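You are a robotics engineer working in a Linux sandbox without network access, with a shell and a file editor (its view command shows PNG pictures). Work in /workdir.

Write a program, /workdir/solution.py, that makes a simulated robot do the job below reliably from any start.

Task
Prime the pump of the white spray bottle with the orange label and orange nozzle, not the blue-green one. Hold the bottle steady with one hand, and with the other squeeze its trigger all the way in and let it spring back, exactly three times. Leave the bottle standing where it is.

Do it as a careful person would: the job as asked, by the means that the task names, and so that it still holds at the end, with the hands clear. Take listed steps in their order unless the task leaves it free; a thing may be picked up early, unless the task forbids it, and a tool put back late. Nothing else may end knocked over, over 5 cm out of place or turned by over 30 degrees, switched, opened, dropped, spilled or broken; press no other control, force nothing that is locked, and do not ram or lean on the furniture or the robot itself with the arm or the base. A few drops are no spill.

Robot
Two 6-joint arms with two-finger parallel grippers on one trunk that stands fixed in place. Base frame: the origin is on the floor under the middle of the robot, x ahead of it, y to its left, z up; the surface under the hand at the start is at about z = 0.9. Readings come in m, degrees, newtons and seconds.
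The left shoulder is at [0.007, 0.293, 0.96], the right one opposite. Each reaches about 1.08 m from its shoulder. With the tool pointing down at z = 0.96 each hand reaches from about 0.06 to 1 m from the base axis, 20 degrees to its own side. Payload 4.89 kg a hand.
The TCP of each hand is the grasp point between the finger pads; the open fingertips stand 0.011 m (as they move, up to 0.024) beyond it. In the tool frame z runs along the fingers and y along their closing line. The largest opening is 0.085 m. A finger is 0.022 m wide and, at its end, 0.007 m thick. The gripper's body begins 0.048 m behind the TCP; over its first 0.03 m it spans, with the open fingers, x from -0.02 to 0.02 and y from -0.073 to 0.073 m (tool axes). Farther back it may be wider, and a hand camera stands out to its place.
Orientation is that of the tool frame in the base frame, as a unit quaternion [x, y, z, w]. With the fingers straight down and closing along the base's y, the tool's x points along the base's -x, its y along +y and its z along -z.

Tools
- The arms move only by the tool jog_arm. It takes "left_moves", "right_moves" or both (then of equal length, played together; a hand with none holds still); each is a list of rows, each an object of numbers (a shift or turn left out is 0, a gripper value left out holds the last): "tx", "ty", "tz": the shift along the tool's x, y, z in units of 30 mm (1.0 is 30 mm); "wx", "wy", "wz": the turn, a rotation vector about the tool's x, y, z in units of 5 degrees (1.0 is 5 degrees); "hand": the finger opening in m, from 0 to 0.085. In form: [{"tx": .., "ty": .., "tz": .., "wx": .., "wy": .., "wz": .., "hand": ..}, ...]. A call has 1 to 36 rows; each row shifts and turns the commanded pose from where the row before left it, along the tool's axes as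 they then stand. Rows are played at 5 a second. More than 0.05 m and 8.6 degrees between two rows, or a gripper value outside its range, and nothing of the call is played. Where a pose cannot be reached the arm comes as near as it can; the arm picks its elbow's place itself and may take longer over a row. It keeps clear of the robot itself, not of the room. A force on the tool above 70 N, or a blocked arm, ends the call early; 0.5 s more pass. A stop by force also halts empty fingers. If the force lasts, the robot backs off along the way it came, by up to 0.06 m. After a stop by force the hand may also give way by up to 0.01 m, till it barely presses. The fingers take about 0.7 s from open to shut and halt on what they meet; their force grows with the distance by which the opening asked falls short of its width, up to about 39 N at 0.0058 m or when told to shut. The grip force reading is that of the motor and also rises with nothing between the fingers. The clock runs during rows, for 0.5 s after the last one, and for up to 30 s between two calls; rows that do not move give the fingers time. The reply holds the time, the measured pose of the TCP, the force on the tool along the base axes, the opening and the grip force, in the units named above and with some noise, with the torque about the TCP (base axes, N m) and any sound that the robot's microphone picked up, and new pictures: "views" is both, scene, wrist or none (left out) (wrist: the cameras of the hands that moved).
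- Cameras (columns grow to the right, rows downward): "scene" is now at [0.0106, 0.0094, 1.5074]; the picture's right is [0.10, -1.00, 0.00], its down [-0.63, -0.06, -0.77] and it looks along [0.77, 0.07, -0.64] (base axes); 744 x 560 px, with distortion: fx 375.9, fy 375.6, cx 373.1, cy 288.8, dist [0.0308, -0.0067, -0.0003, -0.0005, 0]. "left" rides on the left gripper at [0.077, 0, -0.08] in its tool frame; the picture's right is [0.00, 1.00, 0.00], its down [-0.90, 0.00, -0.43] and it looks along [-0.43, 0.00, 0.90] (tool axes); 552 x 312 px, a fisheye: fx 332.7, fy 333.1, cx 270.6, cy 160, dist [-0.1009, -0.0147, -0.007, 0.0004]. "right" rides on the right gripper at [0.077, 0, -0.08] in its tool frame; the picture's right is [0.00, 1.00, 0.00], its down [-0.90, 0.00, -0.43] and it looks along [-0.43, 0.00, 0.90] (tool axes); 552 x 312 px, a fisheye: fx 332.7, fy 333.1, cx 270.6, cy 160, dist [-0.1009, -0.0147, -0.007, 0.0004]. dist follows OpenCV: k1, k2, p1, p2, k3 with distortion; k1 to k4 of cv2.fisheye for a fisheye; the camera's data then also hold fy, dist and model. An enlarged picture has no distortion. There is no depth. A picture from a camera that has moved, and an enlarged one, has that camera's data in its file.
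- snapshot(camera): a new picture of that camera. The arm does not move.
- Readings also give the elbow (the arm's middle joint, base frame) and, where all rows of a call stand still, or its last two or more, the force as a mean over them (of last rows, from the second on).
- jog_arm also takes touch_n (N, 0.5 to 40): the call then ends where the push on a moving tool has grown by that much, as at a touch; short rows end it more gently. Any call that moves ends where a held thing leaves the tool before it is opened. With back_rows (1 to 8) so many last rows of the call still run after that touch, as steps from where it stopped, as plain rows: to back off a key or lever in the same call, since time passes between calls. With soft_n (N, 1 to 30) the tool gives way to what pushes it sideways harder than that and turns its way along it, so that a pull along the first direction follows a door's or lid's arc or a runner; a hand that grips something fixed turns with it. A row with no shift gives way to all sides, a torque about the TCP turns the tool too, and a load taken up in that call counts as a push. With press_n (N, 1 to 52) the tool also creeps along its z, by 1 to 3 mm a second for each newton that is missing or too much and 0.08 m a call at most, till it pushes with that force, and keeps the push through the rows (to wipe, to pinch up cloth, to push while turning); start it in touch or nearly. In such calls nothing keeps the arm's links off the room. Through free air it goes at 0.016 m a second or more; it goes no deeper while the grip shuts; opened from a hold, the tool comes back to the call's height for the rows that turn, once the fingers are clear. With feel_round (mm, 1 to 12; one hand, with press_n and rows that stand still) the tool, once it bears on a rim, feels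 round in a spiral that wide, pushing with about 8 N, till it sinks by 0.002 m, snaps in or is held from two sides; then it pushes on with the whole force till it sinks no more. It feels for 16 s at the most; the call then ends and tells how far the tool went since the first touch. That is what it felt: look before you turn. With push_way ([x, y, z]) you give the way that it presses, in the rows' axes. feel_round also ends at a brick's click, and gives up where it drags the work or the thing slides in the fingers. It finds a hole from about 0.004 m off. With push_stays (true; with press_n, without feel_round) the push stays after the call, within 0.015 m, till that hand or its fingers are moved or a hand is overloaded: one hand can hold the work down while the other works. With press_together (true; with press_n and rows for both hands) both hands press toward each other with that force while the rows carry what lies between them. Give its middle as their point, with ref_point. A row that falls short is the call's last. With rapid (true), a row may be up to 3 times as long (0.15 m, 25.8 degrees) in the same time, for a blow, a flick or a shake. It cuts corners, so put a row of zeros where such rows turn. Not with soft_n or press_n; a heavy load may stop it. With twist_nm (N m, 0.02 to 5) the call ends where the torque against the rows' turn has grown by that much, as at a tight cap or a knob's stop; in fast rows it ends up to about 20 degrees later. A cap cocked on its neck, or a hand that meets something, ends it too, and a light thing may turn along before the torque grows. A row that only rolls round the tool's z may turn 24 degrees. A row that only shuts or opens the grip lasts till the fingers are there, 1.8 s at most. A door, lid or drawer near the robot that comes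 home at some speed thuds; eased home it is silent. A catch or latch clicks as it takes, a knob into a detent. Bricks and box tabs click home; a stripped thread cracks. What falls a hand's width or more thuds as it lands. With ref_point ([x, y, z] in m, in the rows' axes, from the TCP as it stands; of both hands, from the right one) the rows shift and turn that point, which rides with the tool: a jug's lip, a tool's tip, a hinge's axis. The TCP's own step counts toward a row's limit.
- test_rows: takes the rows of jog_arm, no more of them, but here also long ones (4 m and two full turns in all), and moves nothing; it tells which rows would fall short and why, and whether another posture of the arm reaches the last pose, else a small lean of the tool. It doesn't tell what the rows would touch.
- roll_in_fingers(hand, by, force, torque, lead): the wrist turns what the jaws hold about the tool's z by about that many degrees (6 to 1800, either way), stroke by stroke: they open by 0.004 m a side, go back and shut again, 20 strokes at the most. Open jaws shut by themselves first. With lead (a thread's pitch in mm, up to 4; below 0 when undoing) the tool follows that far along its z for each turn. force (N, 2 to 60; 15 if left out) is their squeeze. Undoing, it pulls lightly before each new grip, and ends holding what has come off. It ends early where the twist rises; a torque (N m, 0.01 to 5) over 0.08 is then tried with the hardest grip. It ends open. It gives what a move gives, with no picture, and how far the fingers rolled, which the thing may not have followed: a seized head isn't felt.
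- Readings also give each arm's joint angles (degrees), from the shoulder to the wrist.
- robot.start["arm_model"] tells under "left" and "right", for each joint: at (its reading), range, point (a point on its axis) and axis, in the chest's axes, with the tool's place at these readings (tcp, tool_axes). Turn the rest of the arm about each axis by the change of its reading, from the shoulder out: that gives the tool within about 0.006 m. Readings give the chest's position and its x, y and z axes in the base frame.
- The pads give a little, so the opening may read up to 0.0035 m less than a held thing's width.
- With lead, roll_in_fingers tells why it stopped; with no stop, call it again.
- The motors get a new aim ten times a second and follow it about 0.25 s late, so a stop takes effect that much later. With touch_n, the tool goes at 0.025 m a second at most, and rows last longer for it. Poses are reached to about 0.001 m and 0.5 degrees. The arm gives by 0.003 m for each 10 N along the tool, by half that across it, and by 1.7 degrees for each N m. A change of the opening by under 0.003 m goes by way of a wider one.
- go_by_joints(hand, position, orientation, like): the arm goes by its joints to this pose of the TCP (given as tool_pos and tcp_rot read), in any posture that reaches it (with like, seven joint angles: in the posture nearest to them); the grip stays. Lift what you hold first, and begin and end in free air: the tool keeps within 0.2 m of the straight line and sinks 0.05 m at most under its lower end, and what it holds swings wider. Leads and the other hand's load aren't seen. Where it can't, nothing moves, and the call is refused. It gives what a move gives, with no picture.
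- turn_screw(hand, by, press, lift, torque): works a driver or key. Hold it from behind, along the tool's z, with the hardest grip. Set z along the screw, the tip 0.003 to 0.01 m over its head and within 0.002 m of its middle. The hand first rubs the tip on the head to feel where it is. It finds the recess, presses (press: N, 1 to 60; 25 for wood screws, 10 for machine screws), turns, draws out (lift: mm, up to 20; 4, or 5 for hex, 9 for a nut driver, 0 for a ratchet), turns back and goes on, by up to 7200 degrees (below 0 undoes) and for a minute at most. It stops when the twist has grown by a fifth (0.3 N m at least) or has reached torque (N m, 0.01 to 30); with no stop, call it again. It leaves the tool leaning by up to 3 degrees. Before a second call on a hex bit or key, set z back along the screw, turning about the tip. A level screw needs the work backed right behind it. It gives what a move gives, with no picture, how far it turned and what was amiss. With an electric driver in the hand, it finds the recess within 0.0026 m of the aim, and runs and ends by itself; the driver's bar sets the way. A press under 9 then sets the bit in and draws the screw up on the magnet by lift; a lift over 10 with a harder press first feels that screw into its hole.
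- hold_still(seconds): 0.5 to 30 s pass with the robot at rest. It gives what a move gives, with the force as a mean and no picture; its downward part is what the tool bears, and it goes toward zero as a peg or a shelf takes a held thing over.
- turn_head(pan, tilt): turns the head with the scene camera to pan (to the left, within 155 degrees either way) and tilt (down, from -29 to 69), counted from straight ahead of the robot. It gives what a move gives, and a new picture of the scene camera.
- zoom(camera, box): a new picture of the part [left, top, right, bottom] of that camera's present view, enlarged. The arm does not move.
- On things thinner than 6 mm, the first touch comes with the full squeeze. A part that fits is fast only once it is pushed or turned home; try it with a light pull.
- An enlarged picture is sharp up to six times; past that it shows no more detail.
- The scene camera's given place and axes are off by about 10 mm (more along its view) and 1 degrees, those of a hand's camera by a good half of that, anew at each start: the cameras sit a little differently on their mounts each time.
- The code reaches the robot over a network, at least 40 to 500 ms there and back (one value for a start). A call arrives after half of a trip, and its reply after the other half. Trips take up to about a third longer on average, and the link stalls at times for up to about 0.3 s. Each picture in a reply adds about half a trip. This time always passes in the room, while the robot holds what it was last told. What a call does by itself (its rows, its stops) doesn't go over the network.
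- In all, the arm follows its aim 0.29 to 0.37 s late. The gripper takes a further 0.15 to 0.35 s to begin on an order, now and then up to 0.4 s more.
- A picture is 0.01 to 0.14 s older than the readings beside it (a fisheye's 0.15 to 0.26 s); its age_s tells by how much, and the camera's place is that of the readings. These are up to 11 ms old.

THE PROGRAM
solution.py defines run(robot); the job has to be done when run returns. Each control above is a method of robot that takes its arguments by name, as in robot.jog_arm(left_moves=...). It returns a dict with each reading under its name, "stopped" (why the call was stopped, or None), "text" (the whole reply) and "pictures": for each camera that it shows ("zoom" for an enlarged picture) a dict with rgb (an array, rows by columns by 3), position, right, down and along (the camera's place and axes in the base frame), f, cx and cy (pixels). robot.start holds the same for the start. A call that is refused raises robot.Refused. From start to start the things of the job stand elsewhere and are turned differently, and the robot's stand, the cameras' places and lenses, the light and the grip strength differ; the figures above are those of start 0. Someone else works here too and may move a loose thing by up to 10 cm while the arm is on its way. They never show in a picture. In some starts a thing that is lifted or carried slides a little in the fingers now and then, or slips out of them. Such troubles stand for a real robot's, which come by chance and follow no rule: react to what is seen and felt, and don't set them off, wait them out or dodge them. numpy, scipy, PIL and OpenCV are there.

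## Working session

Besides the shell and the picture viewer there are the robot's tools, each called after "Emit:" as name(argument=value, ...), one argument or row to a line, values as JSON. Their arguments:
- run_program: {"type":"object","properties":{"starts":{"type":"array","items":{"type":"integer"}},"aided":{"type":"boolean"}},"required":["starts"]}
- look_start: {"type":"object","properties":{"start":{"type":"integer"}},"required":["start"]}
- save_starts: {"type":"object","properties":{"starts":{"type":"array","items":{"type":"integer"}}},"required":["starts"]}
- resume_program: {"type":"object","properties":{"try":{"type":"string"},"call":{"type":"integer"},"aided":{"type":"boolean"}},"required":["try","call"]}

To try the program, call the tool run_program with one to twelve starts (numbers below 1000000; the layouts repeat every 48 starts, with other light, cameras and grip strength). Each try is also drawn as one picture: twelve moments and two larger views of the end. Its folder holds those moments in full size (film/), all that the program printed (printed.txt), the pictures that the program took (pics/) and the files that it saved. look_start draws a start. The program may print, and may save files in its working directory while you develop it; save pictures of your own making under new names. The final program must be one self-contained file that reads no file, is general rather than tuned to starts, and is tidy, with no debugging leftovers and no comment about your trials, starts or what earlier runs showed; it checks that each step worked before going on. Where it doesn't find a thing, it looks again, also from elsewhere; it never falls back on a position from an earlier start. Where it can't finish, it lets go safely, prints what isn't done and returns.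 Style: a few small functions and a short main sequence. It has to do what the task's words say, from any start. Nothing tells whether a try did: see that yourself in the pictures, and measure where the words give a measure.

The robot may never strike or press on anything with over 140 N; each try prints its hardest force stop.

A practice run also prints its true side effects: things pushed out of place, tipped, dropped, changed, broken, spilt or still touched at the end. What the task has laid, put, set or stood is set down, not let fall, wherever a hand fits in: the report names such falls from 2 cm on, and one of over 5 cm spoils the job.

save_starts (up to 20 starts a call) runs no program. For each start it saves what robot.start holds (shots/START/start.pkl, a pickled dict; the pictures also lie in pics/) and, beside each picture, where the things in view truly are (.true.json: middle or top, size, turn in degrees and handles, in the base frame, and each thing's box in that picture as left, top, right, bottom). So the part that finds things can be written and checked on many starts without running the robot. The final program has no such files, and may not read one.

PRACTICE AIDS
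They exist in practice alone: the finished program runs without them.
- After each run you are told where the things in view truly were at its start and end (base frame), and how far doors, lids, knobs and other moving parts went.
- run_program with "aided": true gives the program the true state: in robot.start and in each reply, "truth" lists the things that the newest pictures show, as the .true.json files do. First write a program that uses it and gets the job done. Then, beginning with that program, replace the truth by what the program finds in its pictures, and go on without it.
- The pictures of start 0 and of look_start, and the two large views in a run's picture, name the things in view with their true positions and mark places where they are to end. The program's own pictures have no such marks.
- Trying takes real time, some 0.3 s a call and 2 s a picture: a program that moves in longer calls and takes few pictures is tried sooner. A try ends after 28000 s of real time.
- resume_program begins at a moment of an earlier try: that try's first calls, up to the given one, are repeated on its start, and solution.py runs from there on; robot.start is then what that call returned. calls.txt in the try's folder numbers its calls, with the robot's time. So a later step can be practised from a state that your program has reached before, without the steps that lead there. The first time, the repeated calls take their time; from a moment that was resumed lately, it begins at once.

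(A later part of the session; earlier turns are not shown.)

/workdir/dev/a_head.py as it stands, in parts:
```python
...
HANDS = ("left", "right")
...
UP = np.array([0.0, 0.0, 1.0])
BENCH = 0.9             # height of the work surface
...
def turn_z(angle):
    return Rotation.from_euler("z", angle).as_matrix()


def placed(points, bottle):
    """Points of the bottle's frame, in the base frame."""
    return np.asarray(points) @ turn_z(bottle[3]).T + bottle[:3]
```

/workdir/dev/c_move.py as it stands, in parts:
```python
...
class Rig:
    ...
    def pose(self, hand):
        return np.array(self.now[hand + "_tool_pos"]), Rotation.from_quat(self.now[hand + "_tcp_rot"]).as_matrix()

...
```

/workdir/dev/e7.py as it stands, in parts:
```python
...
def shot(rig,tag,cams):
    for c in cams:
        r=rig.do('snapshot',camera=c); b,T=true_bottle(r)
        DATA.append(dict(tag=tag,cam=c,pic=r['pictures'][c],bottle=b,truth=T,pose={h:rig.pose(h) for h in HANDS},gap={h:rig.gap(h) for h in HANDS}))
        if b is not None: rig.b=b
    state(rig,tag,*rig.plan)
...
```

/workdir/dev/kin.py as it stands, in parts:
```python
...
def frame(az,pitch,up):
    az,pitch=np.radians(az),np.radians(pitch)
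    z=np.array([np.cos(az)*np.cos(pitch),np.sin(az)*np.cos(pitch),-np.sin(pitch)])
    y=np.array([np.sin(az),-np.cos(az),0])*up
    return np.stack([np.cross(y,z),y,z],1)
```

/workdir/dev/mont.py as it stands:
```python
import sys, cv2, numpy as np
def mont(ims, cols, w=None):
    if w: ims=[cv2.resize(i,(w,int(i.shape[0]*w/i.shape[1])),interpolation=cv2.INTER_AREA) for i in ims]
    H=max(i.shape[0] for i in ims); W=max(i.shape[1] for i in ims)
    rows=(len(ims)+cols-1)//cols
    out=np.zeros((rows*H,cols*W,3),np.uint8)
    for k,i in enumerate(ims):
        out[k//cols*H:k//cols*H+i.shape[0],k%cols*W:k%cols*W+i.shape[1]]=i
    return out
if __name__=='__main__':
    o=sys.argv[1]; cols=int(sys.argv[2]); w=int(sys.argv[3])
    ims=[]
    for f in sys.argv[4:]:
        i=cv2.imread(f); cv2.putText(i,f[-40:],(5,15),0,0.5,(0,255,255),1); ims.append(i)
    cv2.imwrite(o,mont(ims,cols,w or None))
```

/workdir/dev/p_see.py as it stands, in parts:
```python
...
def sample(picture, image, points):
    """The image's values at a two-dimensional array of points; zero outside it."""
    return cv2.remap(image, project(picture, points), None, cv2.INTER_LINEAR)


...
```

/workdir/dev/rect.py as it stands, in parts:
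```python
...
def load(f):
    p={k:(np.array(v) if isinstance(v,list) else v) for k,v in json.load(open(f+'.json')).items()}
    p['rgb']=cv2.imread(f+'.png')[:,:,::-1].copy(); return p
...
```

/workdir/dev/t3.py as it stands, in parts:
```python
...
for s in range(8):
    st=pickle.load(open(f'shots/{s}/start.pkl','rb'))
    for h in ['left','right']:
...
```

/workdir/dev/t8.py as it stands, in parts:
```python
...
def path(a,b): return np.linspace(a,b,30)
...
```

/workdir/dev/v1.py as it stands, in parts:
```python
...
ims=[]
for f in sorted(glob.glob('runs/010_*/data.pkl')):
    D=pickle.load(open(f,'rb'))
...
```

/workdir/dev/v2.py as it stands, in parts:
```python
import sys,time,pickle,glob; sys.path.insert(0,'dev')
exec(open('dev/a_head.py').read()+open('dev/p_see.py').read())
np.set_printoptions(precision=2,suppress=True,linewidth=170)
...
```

```bash
cd /workdir; cat > dev/v3.py <<'EOF'
import sys,time,pickle,glob; sys.path.insert(0,'dev')
exec(open('dev/a_head.py').read()+open('dev/p_see.py').read())
np.set_printoptions(precision=2,suppress=True,linewidth=170)
def cam_err(picture, place, tool,Y,X0,X1,Zt):
    shade = np.log(cv2.GaussianBlur(picture["rgb"].mean(2, dtype=np.float32), (0, 0), 1) + 10)
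    edges = [([x, z], [np.sign(x), 0]) for x in (X0,X1) for z in np.linspace(-0.012, 0.005, 5)]
    edges += [([x, Zt], [0, 1]) for x in np.linspace(-0.006, 0.006, 5)]
    rim, outward = np.array([[[x, y, z], [a, 0, b]] for (x, z), (a, b) in edges for y in (-Y, Y)]).swapaxes(0, 1)
    error = np.zeros(3)
    for step,n in ((0.0014,12), (0.0003,7)):
        tries = error + step * np.array(list(product(range(-n, n+1), repeat=3)))
        outside, inside = (sample(picture, shade, (rim + side * outward - tries[:, None]) @ tool.T + place)
                           for side in (0.0012, -0.0012))
        sc=np.tanh(2 * (outside - inside)).mean(1); error = tries[sc.argmax()]
    return np.r_[error*1000,sc.max()*100]
S=[pickle.load(open(f'shots/{s}/start.pkl','rb')) for s in range(36)]
def go(*a):
    E=np.array([cam_err(s['pictures'][h],np.array(s[h+'_tool_pos']),Rotation.from_quat(s[h+'_tcp_rot']).as_matrix(),*a) for s in S for h in HANDS])
    print(a,E.mean(0),E.std(0),np.sort(E[:,3])[:4]); return E
for a in [(0.0425,-.011,.011,.011),(0.0445,-.011,.011,.011),(0.0445,-.011,.0125,.011),(0.0435,-.011,.0125,.011),(0.0435,-.011,.014,.011)]: E=go(*a)
print(np.cov(E[:,:3].T))
EOF
python3 dev/v3.py
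```

```text
(0.0425, -0.011, 0.011, 0.011) [-3.1   0.18  2.23 83.18] [4.54 3.01 6.5  6.63] [62.62 68.34 71.67 71.68]
(0.0445, -0.011, 0.011, 0.011) [-0.05  0.15 -1.69 75.16] [4.53 3.29 6.4  6.76] [52.22 59.28 61.1  62.19]
(0.0445, -0.011, 0.0125, 0.011) [ 1.16  0.21 -2.08 84.5 ] [4.73 3.14 6.7  6.57] [63.35 70.64 70.66 72.11]
(0.0435, -0.011, 0.0125, 0.011) [-0.5   0.18  0.16 85.67] [4.65 3.07 6.58 6.47] [65.31 69.59 73.07 74.33]
(0.0435, -0.011, 0.014, 0.011) [ 0.49  0.19  0.29 83.99] [4.67 3.09 6.61 6.34] [66.27 67.25 72.45 74.21]
[[ 22.09  -1.97 -13.01]
 [ -1.97   9.65   2.28]
 [-13.01   2.28  44.31]]
```

```bash
cd /workdir; python3 - <<'EOF'
import pickle,cv2,numpy as np,sys
sys.path.insert(0,'dev')
from mont import mont
ims=[]
for s in (12,7,2):
    D=pickle.load(open(f'runs/010_start{s}/data.pkl','rb'))
    for d in D:
        if d['tag'] in ('park','lookout','hold10','sq8','sq0','squeezed') and d['cam']!='scene':
            i=d['pic']['rgb'][:,:,::-1].copy()
            if d['cam']=='zoom': i=cv2.resize(i,(412,312)); i=np.hstack([i,np.zeros((312,140,3),np.uint8)])
            cv2.putText(i,f"{s} {d['tag']} {d['cam']}",(5,20),0,0.7,(0,255,0),2); ims.append(i)
cv2.imwrite('dev/m1.png',mont(ims,5,320))
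EOF
```

```text
(no output)
```

View /workdir/dev/m1.png

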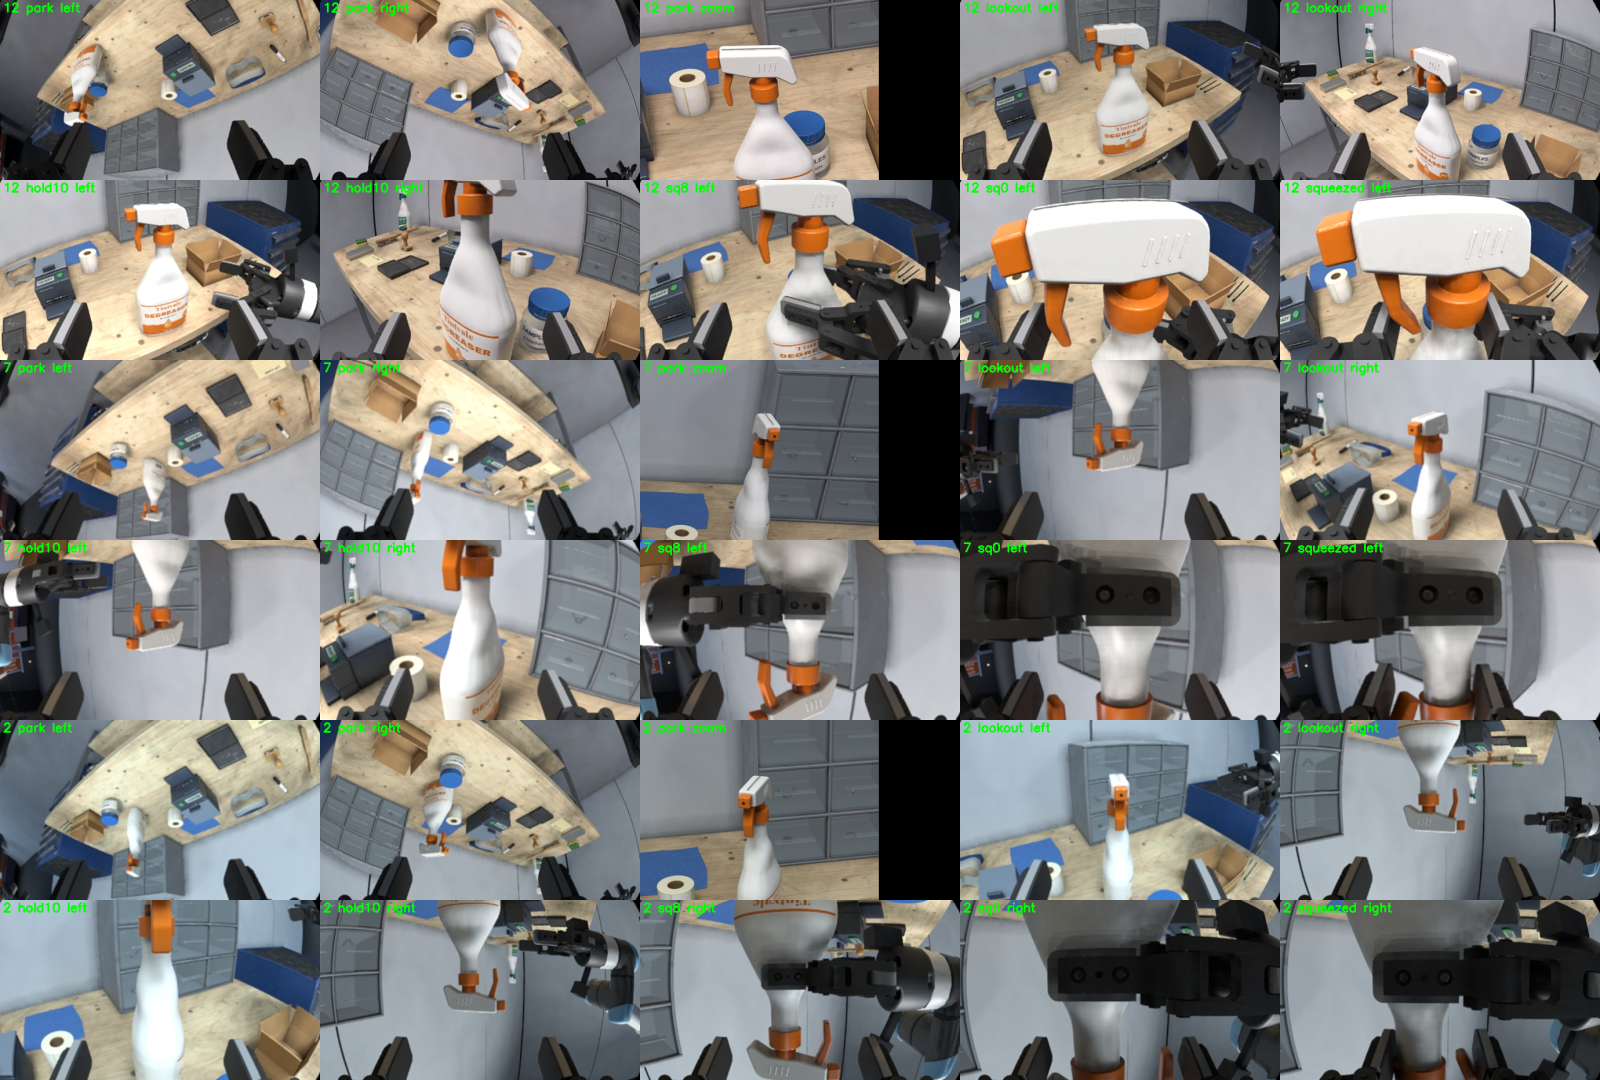

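```bash
cd /workdir; cat > dev/p_see.py <<'EOF'


# ---------------------------------------------------------------- seeing

def slab(outline, half_width):
    return np.array([[x, y, z] for x, z in outline for y in (-half_width, half_width)]) / 1000


def drum(radius, low, high):
    return np.array([[radius * np.cos(a), radius * np.sin(a), z] for a in np.arange(16) * np.pi / 8 for z in (low, high)]) / 1000


# The top of the bottle as convex parts: the range of z of its tier, whether it is orange, its corners (given in mm).
PARTS = [((0, 0.205), False, drum(13.5, 175, 205)),
         ((0.205, 0.234), True, drum(16, 205, 224)),
         ((0.205, 0.234), True, drum(10.5, 224, 235)),
         ((0.205, 0.234), True, slab([(31, 244), (40, 246), (47, 224), (39, 222)], 7)),
         ((0.205, 0.234), True, slab([(39, 222), (47, 224), (44, 199), (38.5, 199)], 7)),
         ((0.205, 0.234), False, slab([(-18, 235), (-34, 225), (-39, 229), (-37, 237)], 11)),
         ((0.234, 9), False, slab([(-37, 235), (12, 236), (44, 245), (44, 268), (-25, 266)], 11)),
         ((0.234, 9), True, slab([(44, 250), (58, 250), (58, 266), (44, 266)], 8))]
HEAD_MIDDLE = 0.23 * UP
COLLAR_HEIGHT = 0.214


def camera_axes(picture):
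    return np.array([picture["right"], picture["down"], picture["along"]])


def project(picture, points):
    """The pixels at which a picture shows points of the base frame."""
    local = (points - picture["position"]) @ camera_axes(picture).T
    flat = local[..., :2] / np.maximum(local[..., 2:], 1e-3)
    radius = np.linalg.norm(flat, axis=-1, keepdims=True) + 1e-9
    if picture.get("model") == "fisheye":
        bent = np.arctan(radius) * np.polyval([*picture["dist"][::-1], 1], np.arctan(radius) ** 2)
    else:
        bent = radius * np.polyval([*picture.get("dist", [])[1::-1], 1], radius ** 2)
    pixels = flat * bent / radius * [picture["f"], picture.get("fy", picture["f"])] + [picture["cx"], picture["cy"]]
    return np.where(radius < 1.8, pixels, -99).astype(np.float32)


def sample(picture, image, points):
    """The image's values at a two-dimensional array of points; zero outside it."""
    return cv2.remap(image, project(picture, points), None, cv2.INTER_LINEAR)


def find_mount(pictures, place, tool):
    """Where a hand's camera truly sits in the tool's frame, by the edges of the open pads' dark inner faces.

    The pictures show them against different backgrounds; the last one was taken at this tool pose.
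    """
    shade = np.mean([np.log(cv2.GaussianBlur(picture["rgb"].mean(2, dtype=np.float32), (0, 0), 1) + 10) for picture in pictures], 0)
    edges = [([x, z], [np.sign(x), 0]) for x in (-0.011, 0.013) for z in np.linspace(-0.012, 0.005, 5)]
    edges += [([x, 0.011], [0, 1]) for x in np.linspace(-0.006, 0.006, 5)]
    rim, outward = np.array([[[x, y, z], [a, 0, b]] for (x, z), (a, b) in edges for y in (-0.0435, 0.0435)]).swapaxes(0, 1)
    picture = pictures[-1]
    mount = (picture["position"] - place) @ tool
    for step in (0.0016, 0.0003):
        mounts = mount + step * np.array(list(product(range(-13, 14), repeat=3)))
        outside, inside = (sample(picture, shade, (rim + side * outward - mounts[:, None]) @ tool.T + picture["position"])
                           for side in (0.0012, -0.0012))
        mount = mounts[np.tanh(2 * (outside - inside)).sum(1).argmax()]
    return mount


def close_up(picture, middle):
    """An upright view without distortion of the 20 by 16 cm round a point, one pixel a mm."""
    distance = np.linalg.norm(middle - picture["position"])
    along = (middle - picture["position"]) / distance
    right = np.cross(along, UP) / np.linalg.norm(along[:2])
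    down = np.cross(along, right)
    rows, columns = np.mgrid[-80:80, -100:100][..., None] / 1000
    return dict(position=picture["position"], right=right, down=down, along=along, f=1000 * distance, cx=100, cy=80,
                rgb=sample(picture, picture["rgb"], middle + columns * right + rows * down))


def render(view, bottle):
    """How much of each pixel of a close-up the bottle's orange parts would cover."""
    x, _, z = (view["position"] - bottle[:3]) @ turn_z(bottle[3])
    farness = [(abs(z - np.clip(z, *tier)), abs(x - np.clip(x, corners[:, 0].min(), corners[:, 0].max())))
               for tier, _, corners in PARTS]
    canvas = np.zeros((4 * 160, 4 * 200), np.uint8)
    for _, (_, orange, corners) in sorted(zip(farness, PARTS), key=lambda pair: pair[0], reverse=True):
        outline = cv2.convexHull(np.int32(16 * (4 * project(view, placed(corners, bottle)) + 1.5)))
        cv2.fillConvexPoly(canvas, outline, 255 * orange, shift=4)
    return cv2.resize(canvas, (200, 160), interpolation=cv2.INTER_AREA) / np.float32(255)
EOF
cat > dev/vlib.py <<'EOF'
import sys,time,pickle,glob,os; sys.path.insert(0,'dev')
exec(open('dev/a_head.py').read()+open('dev/p_see.py').read())
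np.set_printoptions(precision=1,suppress=True,linewidth=170)
from mont import mont
def dataset(pat='runs/010_*/data.pkl'):
    out=[]
    for f in sorted(glob.glob(pat)):
        c=f.replace('data.pkl','cal.pkl')
        if os.path.exists(c): out+=pickle.load(open(c,'rb')); continue
        D=pickle.load(open(f,'rb')); s=int(f.split('start')[1].split('/')[0])
        for h in HANDS:
            E=[d for d in D if d['cam']==h and d['tag'] in('start','park')][:2]
            m=find_mount([d['pic'] for d in E],*E[-1]['pose'][h])
            for d in D:
                if d['cam']==h: p,R=d['pose'][h]; d['pic']=dict(d['pic'],position=p+R@m)
        for d in D: d['s']=s
        pickle.dump(D,open(c,'wb')); out+=D
    return out
EOF
cat > dev/v4.py <<'EOF'
from vlib import *
D=dataset(); ims=[]; F=[]
for d in D:
    if d['bottle'] is None or d['tag'] not in ('park','lookout','sq8') or d['cam']=='scene': continue
    v=close_up(d['pic'],d['bottle'][:3]+HEAD_MIDDLE); m=render(v,d['bottle'])
    im=cv2.resize(v['rgb'][:,:,::-1],None,fx=2,fy=2,interpolation=cv2.INTER_CUBIC); M=cv2.resize(m,None,fx=2,fy=2)>0.5
    cs,_=cv2.findContours(M.astype(np.uint8),cv2.RETR_LIST,cv2.CHAIN_APPROX_NONE); cv2.drawContours(im,cs,-1,(0,255,0),1)
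    im=im[50:270,60:340].copy(); cv2.putText(im,f"{d['s']} {d['tag']} {d['cam']}",(3,14),0,0.5,(0,255,255),1); ims.append(im)
cv2.imwrite('dev/m1.png',mont(ims[:36],6))
EOF
cd /workdir; PYTHONPATH=dev python3 dev/v4.py
```

```text
Traceback (most recent call last):
  File "/workdir/dev/v4.py", line 1, in <module>
    from vlib import *
  File "/workdir/dev/vlib.py", line 2, in <module>
    exec(open('dev/a_head.py').read()+open('dev/p_see.py').read())
    ~~~~^^^^^^^^^^^^^^^^^^^^^^^^^^^^^^^^^^^^^^^^^^^^^^^^^^^^^^^^^^
  File "<string>", line 9, in <module>
ModuleNotFoundError: No module named 'cv2'
```

View /workdir/dev/m1.png

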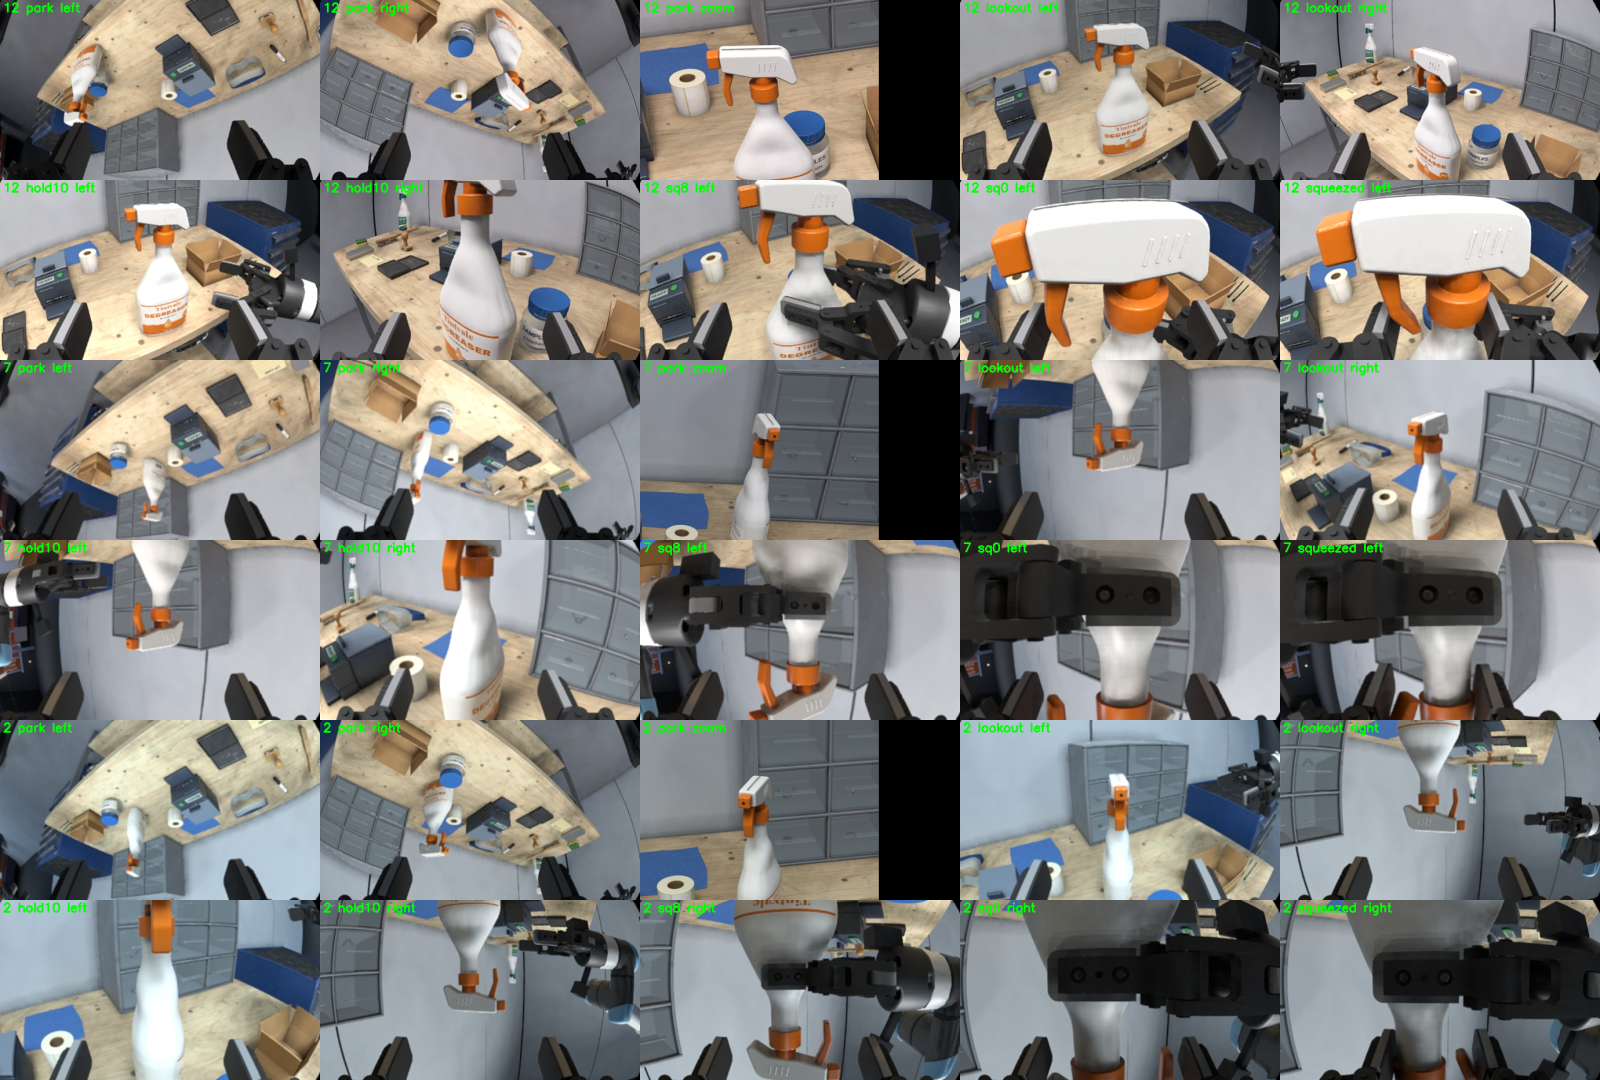

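```bash
cd /workdir; python3 dev/v4.py && python3 -c "
import cv2; i=cv2.imread('dev/m1.png'); cv2.imwrite('dev/m1.png',cv2.resize(i,None,fx=0.85,fy=0.85,interpolation=cv2.INTER_AREA))"
```

```text
(no output)
```

View /workdir/dev/m1.png

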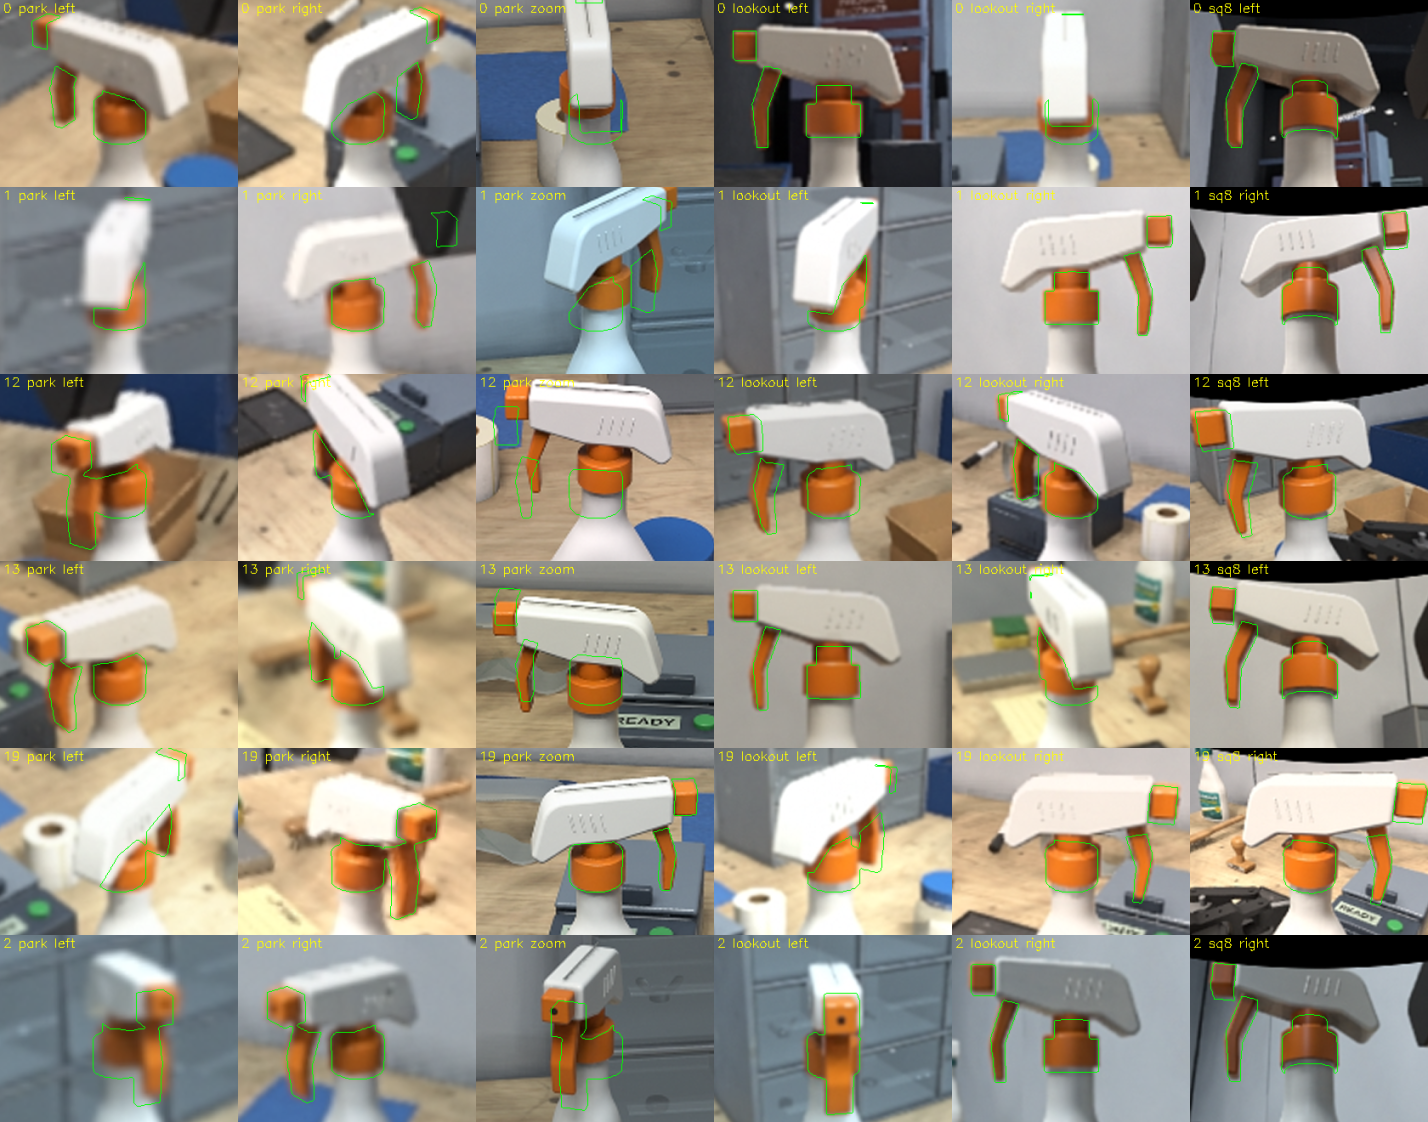

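```bash
cd /workdir; cat > dev/v5.py <<'EOF'
from vlib import *
D=dataset(); ims=[]
sel=[(0,'lookout','left'),(0,'sq8','left'),(1,'sq8','right'),(1,'park','zoom'),(12,'park','left'),(12,'sq8','left'),(19,'park','right'),(19,'sq8','right'),(2,'park','left'),(2,'sq8','right'),(13,'lookout','right'),(7,'park','left')]
def wb(pic):
    a=pic['rgb'].reshape(-1,3)[::7].astype(np.float32); a=a[(a.min(1)>40)&(a.max(1)<250)]
    l=np.log(a); c=np.c_[l[:,0]-l[:,1],l[:,2]-l[:,1]]
    g=np.zeros(2)
    for r in (0.3,0.2,0.15,0.1): g=np.median(c[np.linalg.norm(c-g,axis=1)<r],0)
    return g
for d in D:
    if (d['s'],d['tag'],d['cam']) not in sel: continue
    v=close_up(d['pic'],d['bottle'][:3]+HEAD_MIDDLE); a=v['rgb'].astype(np.float32)+6; R,G,B=a.transpose(2,0,1)
    print(d['s'],d['tag'],d['cam'],100*wb(d['pic']))
    cm=lambda x,hi:cv2.applyColorMap(np.uint8(np.clip(x/hi,0,1)*255),cv2.COLORMAP_TURBO)
    ims.append(np.hstack([v['rgb'][:,:,::-1],cm((R-B)/(R+B),1),cm((R-G)/(R+G),0.5),cm((R-G)/(R+G)-0.25*(G-B)/(G+B),0.4)])[20:140])
cv2.imwrite('dev/m1.png',mont(ims,2))
EOF
python3 dev/v5.py
```

```text
0 lookout left [0.9 0.9]
0 sq8 left [1.  0.5]
1 park zoom [-19.6  12.2]
1 sq8 right [1. 1.]
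12 park left [-1.   2.7]
12 sq8 left [0.  1.5]
13 lookout right [-0.6 -3. ]
19 park right [ 2.7 -0.6]
19 sq8 right [ 4.1 -2.4]
2 park left [-11.    7.5]
2 sq8 right [-5.8  4.3]
7 park left [-1.4  3.6]
```

View /workdir/dev/m1.png

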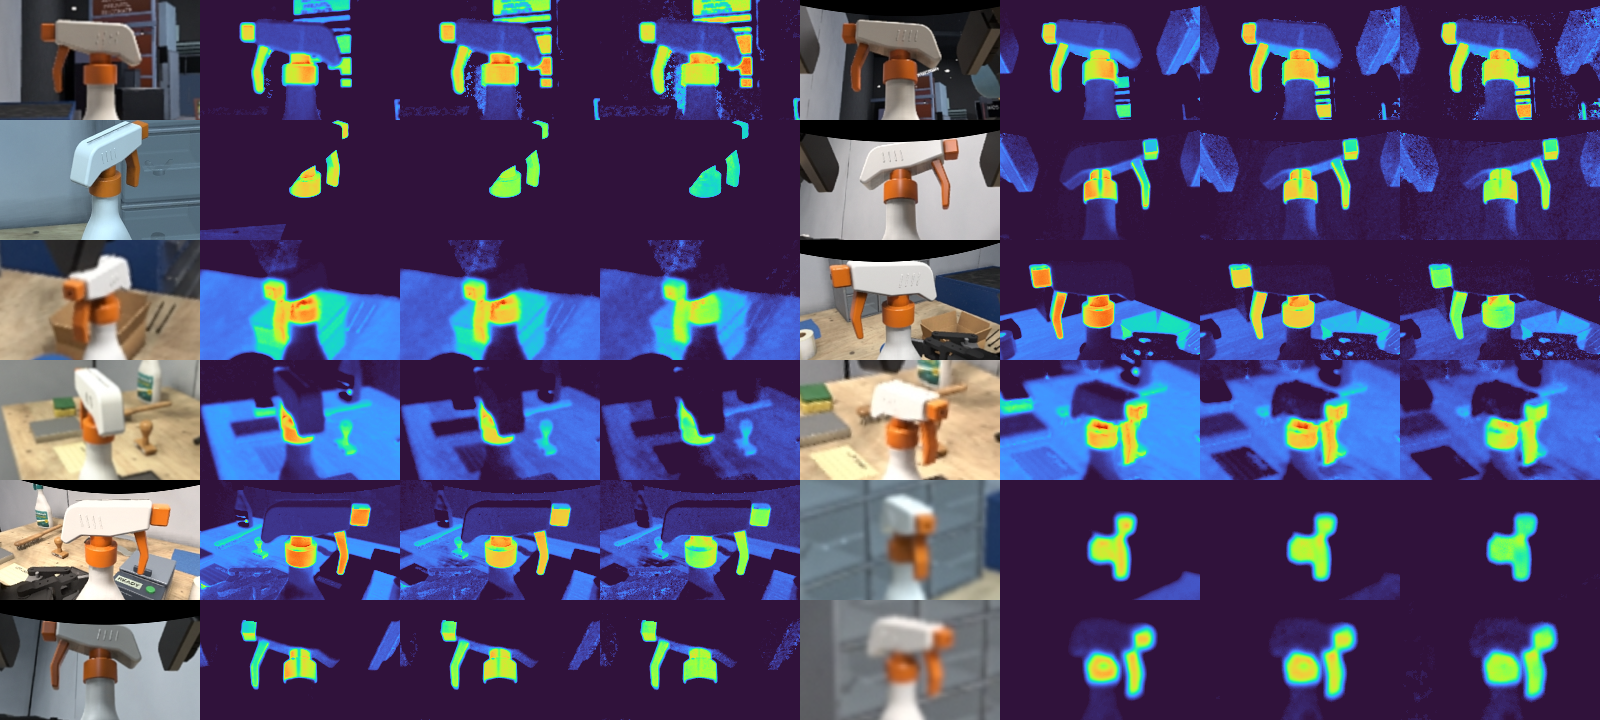

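```bash
cd /workdir; cat >> dev/p_see.py <<'EOF'


def orangeness(picture):
    """From 0 to 1 for each pixel, once the picture's commonest grey is made neutral."""
    colours = picture["rgb"].astype(np.float32) + 6
    tints = np.log(colours / colours[..., 1:2])[(colours.min(2) > 45) & (colours.max(2) < 255)][::7]
    cast = np.zeros(3, np.float32)
    for reach in (0.3, 0.2, 0.1):
        cast = np.median(np.vstack([cast, tints[np.linalg.norm(tints - cast, axis=1) < reach]]), 0)
    red, green, blue = cv2.split(colours / np.exp(cast))
    return np.clip(((red - green) / (red + green) - 0.2 * (green - blue) / (green + blue) - 0.07) / 0.13, 0, 1)


def blur(image, width):
    return cv2.GaussianBlur(image, (0, 0), width)


def candidates(picture):
    """Places where the picture shows a collar: orange, with none just above and below. The clearest come first."""
    orange = orangeness(picture)
    grid = np.dstack(np.meshgrid(np.arange(0.3, 1.3, 0.004), np.arange(-0.8, 0.8, 0.004), BENCH))
    collar, neck, head = (blur(sample(picture, orange, grid + z * UP), 1.2) for z in (0.208, 0.18, 0.255))
    score = collar - neck - head
    peaks = (score == cv2.dilate(score, np.ones((15, 15)))) & (score > 0.25)
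    return list(zip(score[peaks], grid[peaks]))


def sight(picture, guess, error):
    """Fit the orange parts within 3 cm of a guess, for a camera that is off by `error` there."""
    view = close_up(picture, guess + HEAD_MIDDLE)
    seen = sample(picture, orangeness(picture), view["points"])
    trust = np.maximum(seen, np.clip(view["rgb"].max(2) / 20 - 2, 0.1, 1)).astype(np.float32)  # a dark finger may hide it
    starts = []
    for heading in np.radians(range(0, 360, 12)):
        model = render(view, np.r_[guess, heading])[30:-30, 30:-30]
        scores = cv2.matchTemplate(trust * (2 * seen - 1), model - 0.5 * blur(model, 4), cv2.TM_CCORR)
        _, score, _, (column, row) = cv2.minMaxLoc(scores)
        starts.append((score, *guess + ((column - 30) * view["right"] + (row - 30) * view["down"]) / 1000, heading))
    bottle = np.array(max(starts)[1:])

    def misfit(pose):
        return blur(trust * (render(view, pose) - seen), 1.2).ravel()

    steps = np.diag([0.0, 0.0, 0.0, 0.05])
    steps[:3, :3] = camera_axes(view) * [[0.0006], [0.0006], [view["f"] * 1.5e-5]]
    for _ in range(8):
        rates = np.array([misfit(bottle + step) - misfit(bottle - step) for step in steps]) / 2
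        firmness = rates @ rates.T + 0.1 * np.eye(4)
        bottle = bottle - np.clip(np.linalg.solve(firmness, rates @ misfit(bottle)), -2, 2) @ steps
    model = render(view, bottle)
    near = trust * (blur(model, 4) > 0.03)
    model, seen = blur(model, 1.5), blur(seen, 1.5)
    common = (near * model * seen).sum()
    match = common / np.sqrt((near * model ** 2).sum() * (near * seen ** 2).sum() + 1)
    spread = 9 * steps.T @ np.linalg.inv(firmness) @ steps + np.diag([error, error, error, 0.02]) ** 2
    return Sighting(bottle, spread, match, common)


def combine(sightings):
    """The bottle pose that agrees best with the sightings and with the height of the bench."""
    first = max(sightings, key=lambda s: -s.spread[3, 3]).bottle
    weight = np.diag([0, 0, 0.005 ** -2, 0])
    pull = weight @ (BENCH - first)
    for sighting in sightings:
        weight = weight + np.linalg.inv(sighting.spread)
        pull = pull + np.linalg.solve(sighting.spread, difference(sighting.bottle, first))
    return first + np.linalg.solve(weight, pull)


def difference(one, other):
    """From one bottle pose to another, with the heading the short way round."""
    return np.r_[one[:3] - other[:3], (one[3] - other[3] + np.pi) % (2 * np.pi) - np.pi]
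EOF
python3 - <<'EOF'
s=open('dev/p_see.py').read()
s=s.replace('''    return dict(position=picture["position"], right=right, down=down, along=along, f=1000 * distance, cx=100, cy=80,
                rgb=sample(picture, picture["rgb"], middle + columns * right + rows * down))''','''    points = middle + columns * right + rows * down
    return dict(position=picture["position"], right=right, down=down, along=along, f=1000 * distance, cx=100, cy=80,
                points=points, rgb=sample(picture, picture["rgb"], points))''')
s=s.replace('''COLLAR_HEIGHT = 0.214
''','''Sighting = namedtuple("Sighting", "bottle spread match area")
''')
open('dev/p_see.py','w').write(s)
EOF
cat > dev/v6.py <<'EOF'
from vlib import *
D=dataset(sys.argv[1] if len(sys.argv)>1 else 'runs/010_*/data.pkl'); rng=np.random.default_rng(0); G={}; fits=[]
U=np.array([1000,1000,1000,57.3])
for d in D:
    if d['bottle'] is None or d['tag'] not in ('park','lookout','sq8') or d['cam']=='scene': continue
    b=d['bottle']; dist=np.linalg.norm(b[:3]+HEAD_MIDDLE-d['pic']['position']); t=time.time()
    s=sight(d['pic'],b[:3]+rng.normal(size=3)*[.006,.006,0],0.02 if d['cam']=='zoom' else 0.008*dist)
    ax=camera_axes(close_up(d['pic'],b[:3]+HEAD_MIDDLE)); e=difference(s.bottle,b); sd=np.sqrt(np.r_[np.diag(ax@s.spread[:3,:3]@ax.T),s.spread[3,3]])
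    az=np.degrees((np.arctan2(ax[2,1],ax[2,0])-b[3]+np.pi)%(2*np.pi)-np.pi)
    print(d['s'],d['tag'],d['cam'][0],'up' if d['pic']['down'][2]<0 else 'dn','b%.0f'%az,np.r_[ax@e[:3],e[3]]*U,sd*U,'m%.2f a%.0f'%(s.match,s.area))
    G.setdefault((d['s'],d['tag']),[b]).append(s); fits.append((d,s.bottle))
print(time.time()-t)
for tag in ('park','lookout'):
    print(tag); print(np.array([difference(combine(v[1:]),v[0])*U for k,v in G.items() if k[1]==tag]).T)
pickle.dump(fits,open('dev/fits.pkl','wb'))
EOF
python3 dev/v6.py
```

```text
0 park l dn b-56 [ 0.6 -2.3 20.2  0.6] [ 4.4  4.3 11.1  2.5] m0.98 a1027
0 park r dn b49 [ 6.  -1.  11.3  1.5] [ 3.8  3.8 10.   2.1] m0.98 a915
0 park z up b-4 [ -5.4 -14.1   3.8   0. ] [20.  20.  24.5  2.3] m0.98 a236
0 lookout l dn b-92 [  0.   -1.4  -9.4 -16.1] [2.6 2.5 8.1 6.1] m0.96 a1498
0 lookout r up b1 [-3.6 -1.9  5.4  0.8] [ 2.7  2.8 13.8  2.7] m0.97 a221
0 sq8 l dn b-93 [-0.2 -2.3 -3.2 -5.9] [1.7 1.8 4.2 3.8] m0.97 a1510
1 park l dn b11 [-1.4  0.9 45.2  2.3] [ 6.   6.  26.3  2.7] m0.97 a333
1 park r dn b75 [-2.   0.5 22.7 -6.6] [ 5.1  5.1 14.8  4.7] m0.97 a979
1 park z up b43 [  5.3 -12.   33.    0.7] [20.  20.  29.2  2.1] m0.99 a1064
1 lookout l up b19 [ 2.7 -2.2 11.7 -0.3] [ 2.5  2.7 13.9  2.4] m0.99 a504
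1 lookout r dn b99 [-0.5 -1.   2.7  3.2] [2.5 2.5 5.6 5.8] m0.99 a1210
1 sq8 r dn b101 [ 0.4 -2.4  2.6  1.8] [1.7 1.8 3.7 3.4] m0.98 a1249
12 park l dn b-150 [ 3.7 -3.8  8.9 -2.2] [ 4.4  4.3 13.   2.7] m0.96 a1644
12 park r dn b-29 [-0.7 -3.9  9.8 -1.5] [3.2 3.2 9.5 2. ] m0.99 a556
12 park z up b-89 [  4.9 -14.4  25.2  -1.2] [20.  20.  24.1  3.4] m0.98 a967
12 lookout l up b-114 [-4.  -1.4  6.5 -2.2] [2.5 2.5 6.  3.4] m0.99 a1328
12 lookout r up b-44 [-2.5 -0.6  4.7 -0.8] [2.5 2.5 7.6 2.1] m0.99 a1119
12 sq8 l up b-116 [-2.6 -2.   1.3 -2. ] [1.5 1.5 3.  3.2] m0.98 a1406
13 park l dn b-130 [-2.5  1.  26.  -3.8] [ 3.6  3.6 11.8  3.2] m0.98 a1283
13 park r dn b-32 [-1.   3.9 22.8 -2.4] [ 4.8  4.8 14.2  2.1] m0.97 a724
13 park z up b-82 [-0.9  5.3  6.2  3.4] [20.  20.  24.6  3.5] m0.99 a1178
13 lookout l dn b-98 [-2.  -0.8  4.  -2.6] [2.5 2.5 5.8 4.9] m0.99 a1190
13 lookout r up b-20 [-2.3 -3.4 19.2 -0.9] [ 2.6  2.7 11.8  2.3] m0.98 a495
13 sq8 l dn b-99 [-0.9 -2.1  1.7 -1.4] [1.7 1.7 3.8 3.6] m0.98 a1156
19 park l dn b36 [ 6.4  0.2 17.2  0.8] [3.5 3.4 9.9 1.9] m0.97 a625
19 park r dn b142 [ 2.7  1.2 35.5  1.9] [ 4.6  4.6 15.   2.6] m0.97 a1448
19 park z up b86 [ 1.7  0.3 22.5 -0.3] [20.  20.  24.   3.5] m0.99 a1163
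19 lookout l up b36 [-1.2 -4.4  9.   2. ] [ 2.6  2.6 10.2  2.3] m0.99 a843
19 lookout r up b104 [ 1.2 -2.4  5.2  2. ] [2.4 2.5 5.8 4. ] m0.97 a1155
19 sq8 r up b106 [ 1.  -2.2  2.7  2. ] [1.4 1.4 2.7 3.8] m0.96 a1296
2 park l dn b158 [ 4.3 -4.2 47.5  1.9] [ 5.7  5.6 20.   2.7] m0.99 a1416
2 park r dn b-130 [-1.4 -0.8 33.1 -4.4] [ 4.5  4.5 14.   3.3] m0.99 a1405
2 park z up b-163 [-5.3 -8.3 41.1 -1.5] [20.  20.  33.4  2.5] m0.99 a1367
2 lookout l up b176 [-1.   1.1  9.9  0.3] [2.5 2.5 7.3 2. ] m1.00 a1286
2 lookout r dn b-96 [-1.3 -2.3  4.8 -0.3] [2.6 2.6 5.9 4.9] m0.99 a1160
2 sq8 r dn b-97 [-0.8 -2.8  1.4  0.7] [1.8 1.8 4.  3.8] m0.98 a1189
3 park l dn b13 [ 1.   3.9 15.5  0.5] [ 5.5  5.5 20.1  2.4] m0.98 a390
3 park r dn b89 [ 4.7 -0.3  6.9  0.3] [3.9 3.9 9.4 3.7] m0.99 a1193
3 park z up b56 [ -8.2 -15.1  16.7   0.8] [20.  20.  26.   2.4] m0.99 a1191
3 lookout l up b4 [ 3.2 -2.3 13.1 -0.8] [ 2.7  2.7 14.2  3.3] m0.97 a254
3 lookout r dn b91 [ 1.9 -0.6  4.4 -2.6] [2.4 2.4 5.3 4.6] m0.99 a1317
3 sq8 r dn b93 [ 1.3 -2.3  1.7 -1.3] [1.7 1.7 3.9 3.9] m0.98 a1158
5 park l dn b24 [ 4.5  7.  16.1  1.5] [ 4.6  4.6 13.3  2.1] m0.98 a532
5 park r dn b120 [ 2.9 -0.4 12.7  2.1] [ 4.   4.  11.4  3.3] m0.99 a1340
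5 park z up b73 [-2.6  0.4 -6.6  0. ] [20.  20.  24.1  2.9] m0.99 a1261
5 lookout l up b11 [ 2.  -4.3 19.1 -0.3] [ 2.7  2.8 16.2  2.9] m0.98 a327
5 lookout r dn b93 [ 1.3 -1.2  3.6 -0.5] [2.5 2.5 5.5 5.1] m0.99 a1155
5 sq8 r dn b95 [ 1.  -2.9  0.8  1.8] [1.7 1.7 3.8 3.4] m0.98 a1375
7 park l dn b132 [ 2.2 -4.7 34.6  3.4] [ 6.2  6.2 18.6  3. ] m0.98 a1524
7 park r dn b-166 [11.7  0.6 61.4 -1.3] [ 5.4  5.3 20.6  2.6] m0.99 a1177
7 park z up b165 [  0.3 -15.5  26.7   1.8] [20.  20.  34.9  2.6] m0.99 a1409
7 lookout l dn b127 [ 0.6 -2.7  7.1  4.5] [2.6 2.5 5.3 3.1] m0.99 a1635
7 lookout r up b-152 [-3.4 -1.6 14.1 -0.1] [2.7 2.6 7.  2.6] m0.99 a1755
7 sq8 l dn b128 [ 0.2 -4.4  1.9  4. ] [1.8 1.7 3.8 3. ] m0.98 a1305
8 park l dn b106 [ 2.7 -2.1 13.   2.3] [4.  4.  9.9 3.3] m0.98 a1204
8 park r dn b-154 [ 2.8 -1.  34.2 -2.4] [ 4.3  4.2 14.6  2.8] m0.98 a1447
8 park z up b154 [  2.1 -26.2  48.3   2.1] [20.  20.  29.9  2.8] m0.99 a1425
8 lookout l dn b95 [ 2.5 -2.1  4.1  0.8] [2.6 2.6 5.8 4.9] m0.99 a1232
8 lookout r up b-176 [-1.9 -1.2 15.3  0.8] [2.5 2.5 7.4 1.9] m0.99 a1323
8 sq8 l dn b97 [ 1.5 -3.2  0.1  2.7] [1.7 1.8 3.6 3.1] m0.99 a1556
0.14819049835205078
park
[[ 4.7  6.2  0.1  4.2  0.7  4.6  4.6  0.7 15.1  3.4]
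 [-4.2  1.3 -0.5 -0.2 -4.3 -1.1 -2.8 -1.2 -8.4 -2.2]
 [-0.5 -1.7  2.5 -3.4 -2.2  0.1 -1.9 -2.7 -1.7  0.3]
 [ 0.7  0.9 -1.3 -1.2  0.  -0.5  0.7  1.1  1.5  0.7]]
lookout
[[-0.2 -0.7  2.4  0.4  3.8  0.4 -0.2  0.6  0.  -0.7]
 [ 1.9 -1.2  3.   3.1 -0.4  1.4 -2.5 -2.2  1.9  0.8]
 [ 1.4  1.6  0.1  1.5  1.8  0.6  1.2  2.4  1.6  1.4]
 [-3.   0.7 -0.9 -1.9  2.1  0.1 -1.   0.2  2.5  1.1]]
```

```bash
cd /workdir; cat > dev/v7.py <<'EOF'
import vlib
from vlib import *
fits=[(d,b) for d,b in pickle.load(open('dev/fits.pkl','rb')) if d['tag'] in('lookout','sq8') and d['s']!=0]
names='rn rc zc0 zc1 rs t0x t1x k0x k1x kz p0x p1x pz tw hw h0z h1x h1z h2z tail0x tail1x tail1z tail2x n0 n1 nz0 nz1 nw top'.split()
p0=np.array([13,16,206.5,225.5,10.5,31,40,39,47,224.5,38.5,44,200.5,7,11,236,12,237,246,-18,-34,226,-39,44,58,251,267,8,269.])
def parts(p):
    rn,rc,zc0,zc1,rs,t0x,t1x,k0x,k1x,kz,p0x,p1x,pz,tw,hw,h0z,h1x,h1z,h2z,tail0x,tail1x,tail1z,tail2x,n0,n1,nz0,nz1,nw,top=p
    return [((0, 0.205), False, drum(rn, 175, zc0)),
         ((0.205, 0.234), True, drum(rc, zc0, zc1)),
         ((0.205, 0.234), True, drum(rs, zc1, h0z)),
         ((0.205, 0.234), True, slab([(t0x, 243), (t1x, 246), (k1x, kz+1), (k0x, kz-1)], tw)),
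         ((0.205, 0.234), True, slab([(k0x, kz-1), (k1x, kz+1), (p1x, pz), (p0x, pz)], tw)),
         ((0.205, 0.234), False, slab([(tail0x, h0z), (tail1x, tail1z), (tail2x, tail1z+4), (-37, 238)], hw)),
         ((0.234, 9), False, slab([(-37, h0z), (h1x, h1z), (n0, h2z), (n0, top), (-25, top-2)], hw)),
         ((0.234, 9), True, slab([(n0, nz0), (n1, nz0), (n1, nz1), (n0, nz1)], nw))]
V=[]
for d,b in fits:
    t=d['bottle']; v=close_up(d['pic'],t[:3]+HEAD_MIDDLE); seen=sample(d['pic'],orangeness(d['pic']),v['points']); ax=camera_axes(v)
    V.append([v,seen,t,ax,np.r_[(ax@(b-t)[:3])[:2]*1000+[0,1.5],0]])
def res(k,o):
    v,seen,t,ax,_=V[k]; return blur(render(v,np.r_[t[:3]+o[:2]@ax[:2]/1000,t[3]+np.radians(o[2])])-seen,1.0)[20:140,30:170].ravel()
p=p0.copy(); n=len(p)
for it in range(6):
    N=n+3*len(V); H=np.zeros((N,N)); g=np.zeros(N); tot=0
    for k in range(len(V)):
        o=V[k][4]; vlib.PARTS=parts(p); r=res(k,o); J=[]; tot+=r@r
        for i in range(n):
            e=np.eye(n)[i]*0.5; vlib.PARTS=parts(p+e); a=res(k,o); vlib.PARTS=parts(p-e); J.append(a-res(k,o))
        vlib.PARTS=parts(p)
        for e in np.eye(3)*0.5: J.append(res(k,o+e)-res(k,o-e))
        J=np.array(J); ix=np.r_[:n,n+3*k:n+3*k+3]; H[np.ix_(ix,ix)]+=J@J.T; g[ix]+=J@r
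    w=np.r_[np.ones(n)*0.5,np.tile([0.5,0.5,1],len(V))]; x=np.r_[p-p0,np.concatenate([v[4] for v in V])]
    dx=-np.linalg.solve(H+np.diag(w),g+w*x); p=p+dx[:n]
    for k in range(len(V)): V[k][4]=V[k][4]+dx[n+3*k:n+3*k+3]
    print(tot)
print(dict(zip(names,p.round(1).tolist())))
O=np.array([v[4] for v in V]); up=np.array([d['pic']['down'][2]<0 for d,b in fits]); print(O[up].mean(0),O[up].std(0),O[~up].mean(0),O[~up].std(0))
EOF
python3 dev/v7.py
```

```text
2734.7798
1196.4637
1018.5922
995.365
987.79395
985.56757
{'rn': 13.9, 'rc': 16.1, 'zc0': 207.0, 'zc1': 225.0, 'rs': 10.7, 't0x': 32.4, 't1x': 39.6, 'k0x': 40.3, 'k1x': 46.6, 'kz': 221.1, 'p0x': 38.9, 'p1x': 44.2, 'pz': 200.6, 'tw': 6.2, 'hw': 11.5, 'h0z': 237.5, 'h1x': 12.6, 'h1z': 238.4, 'h2z': 248.2, 'tail0x': -16.2, 'tail1x': -35.2, 'tail1z': 224.8, 'tail2x': -39.0, 'n0': 44.5, 'n1': 57.8, 'nz0': 251.4, 'nz1': 264.7, 'nw': 7.1, 'top': 268.5}
[-0.7 -1.5  0.1] [1.9 1.6 0.6] [ 0.3 -0.7  0.1] [1.  0.8 0.9]
```

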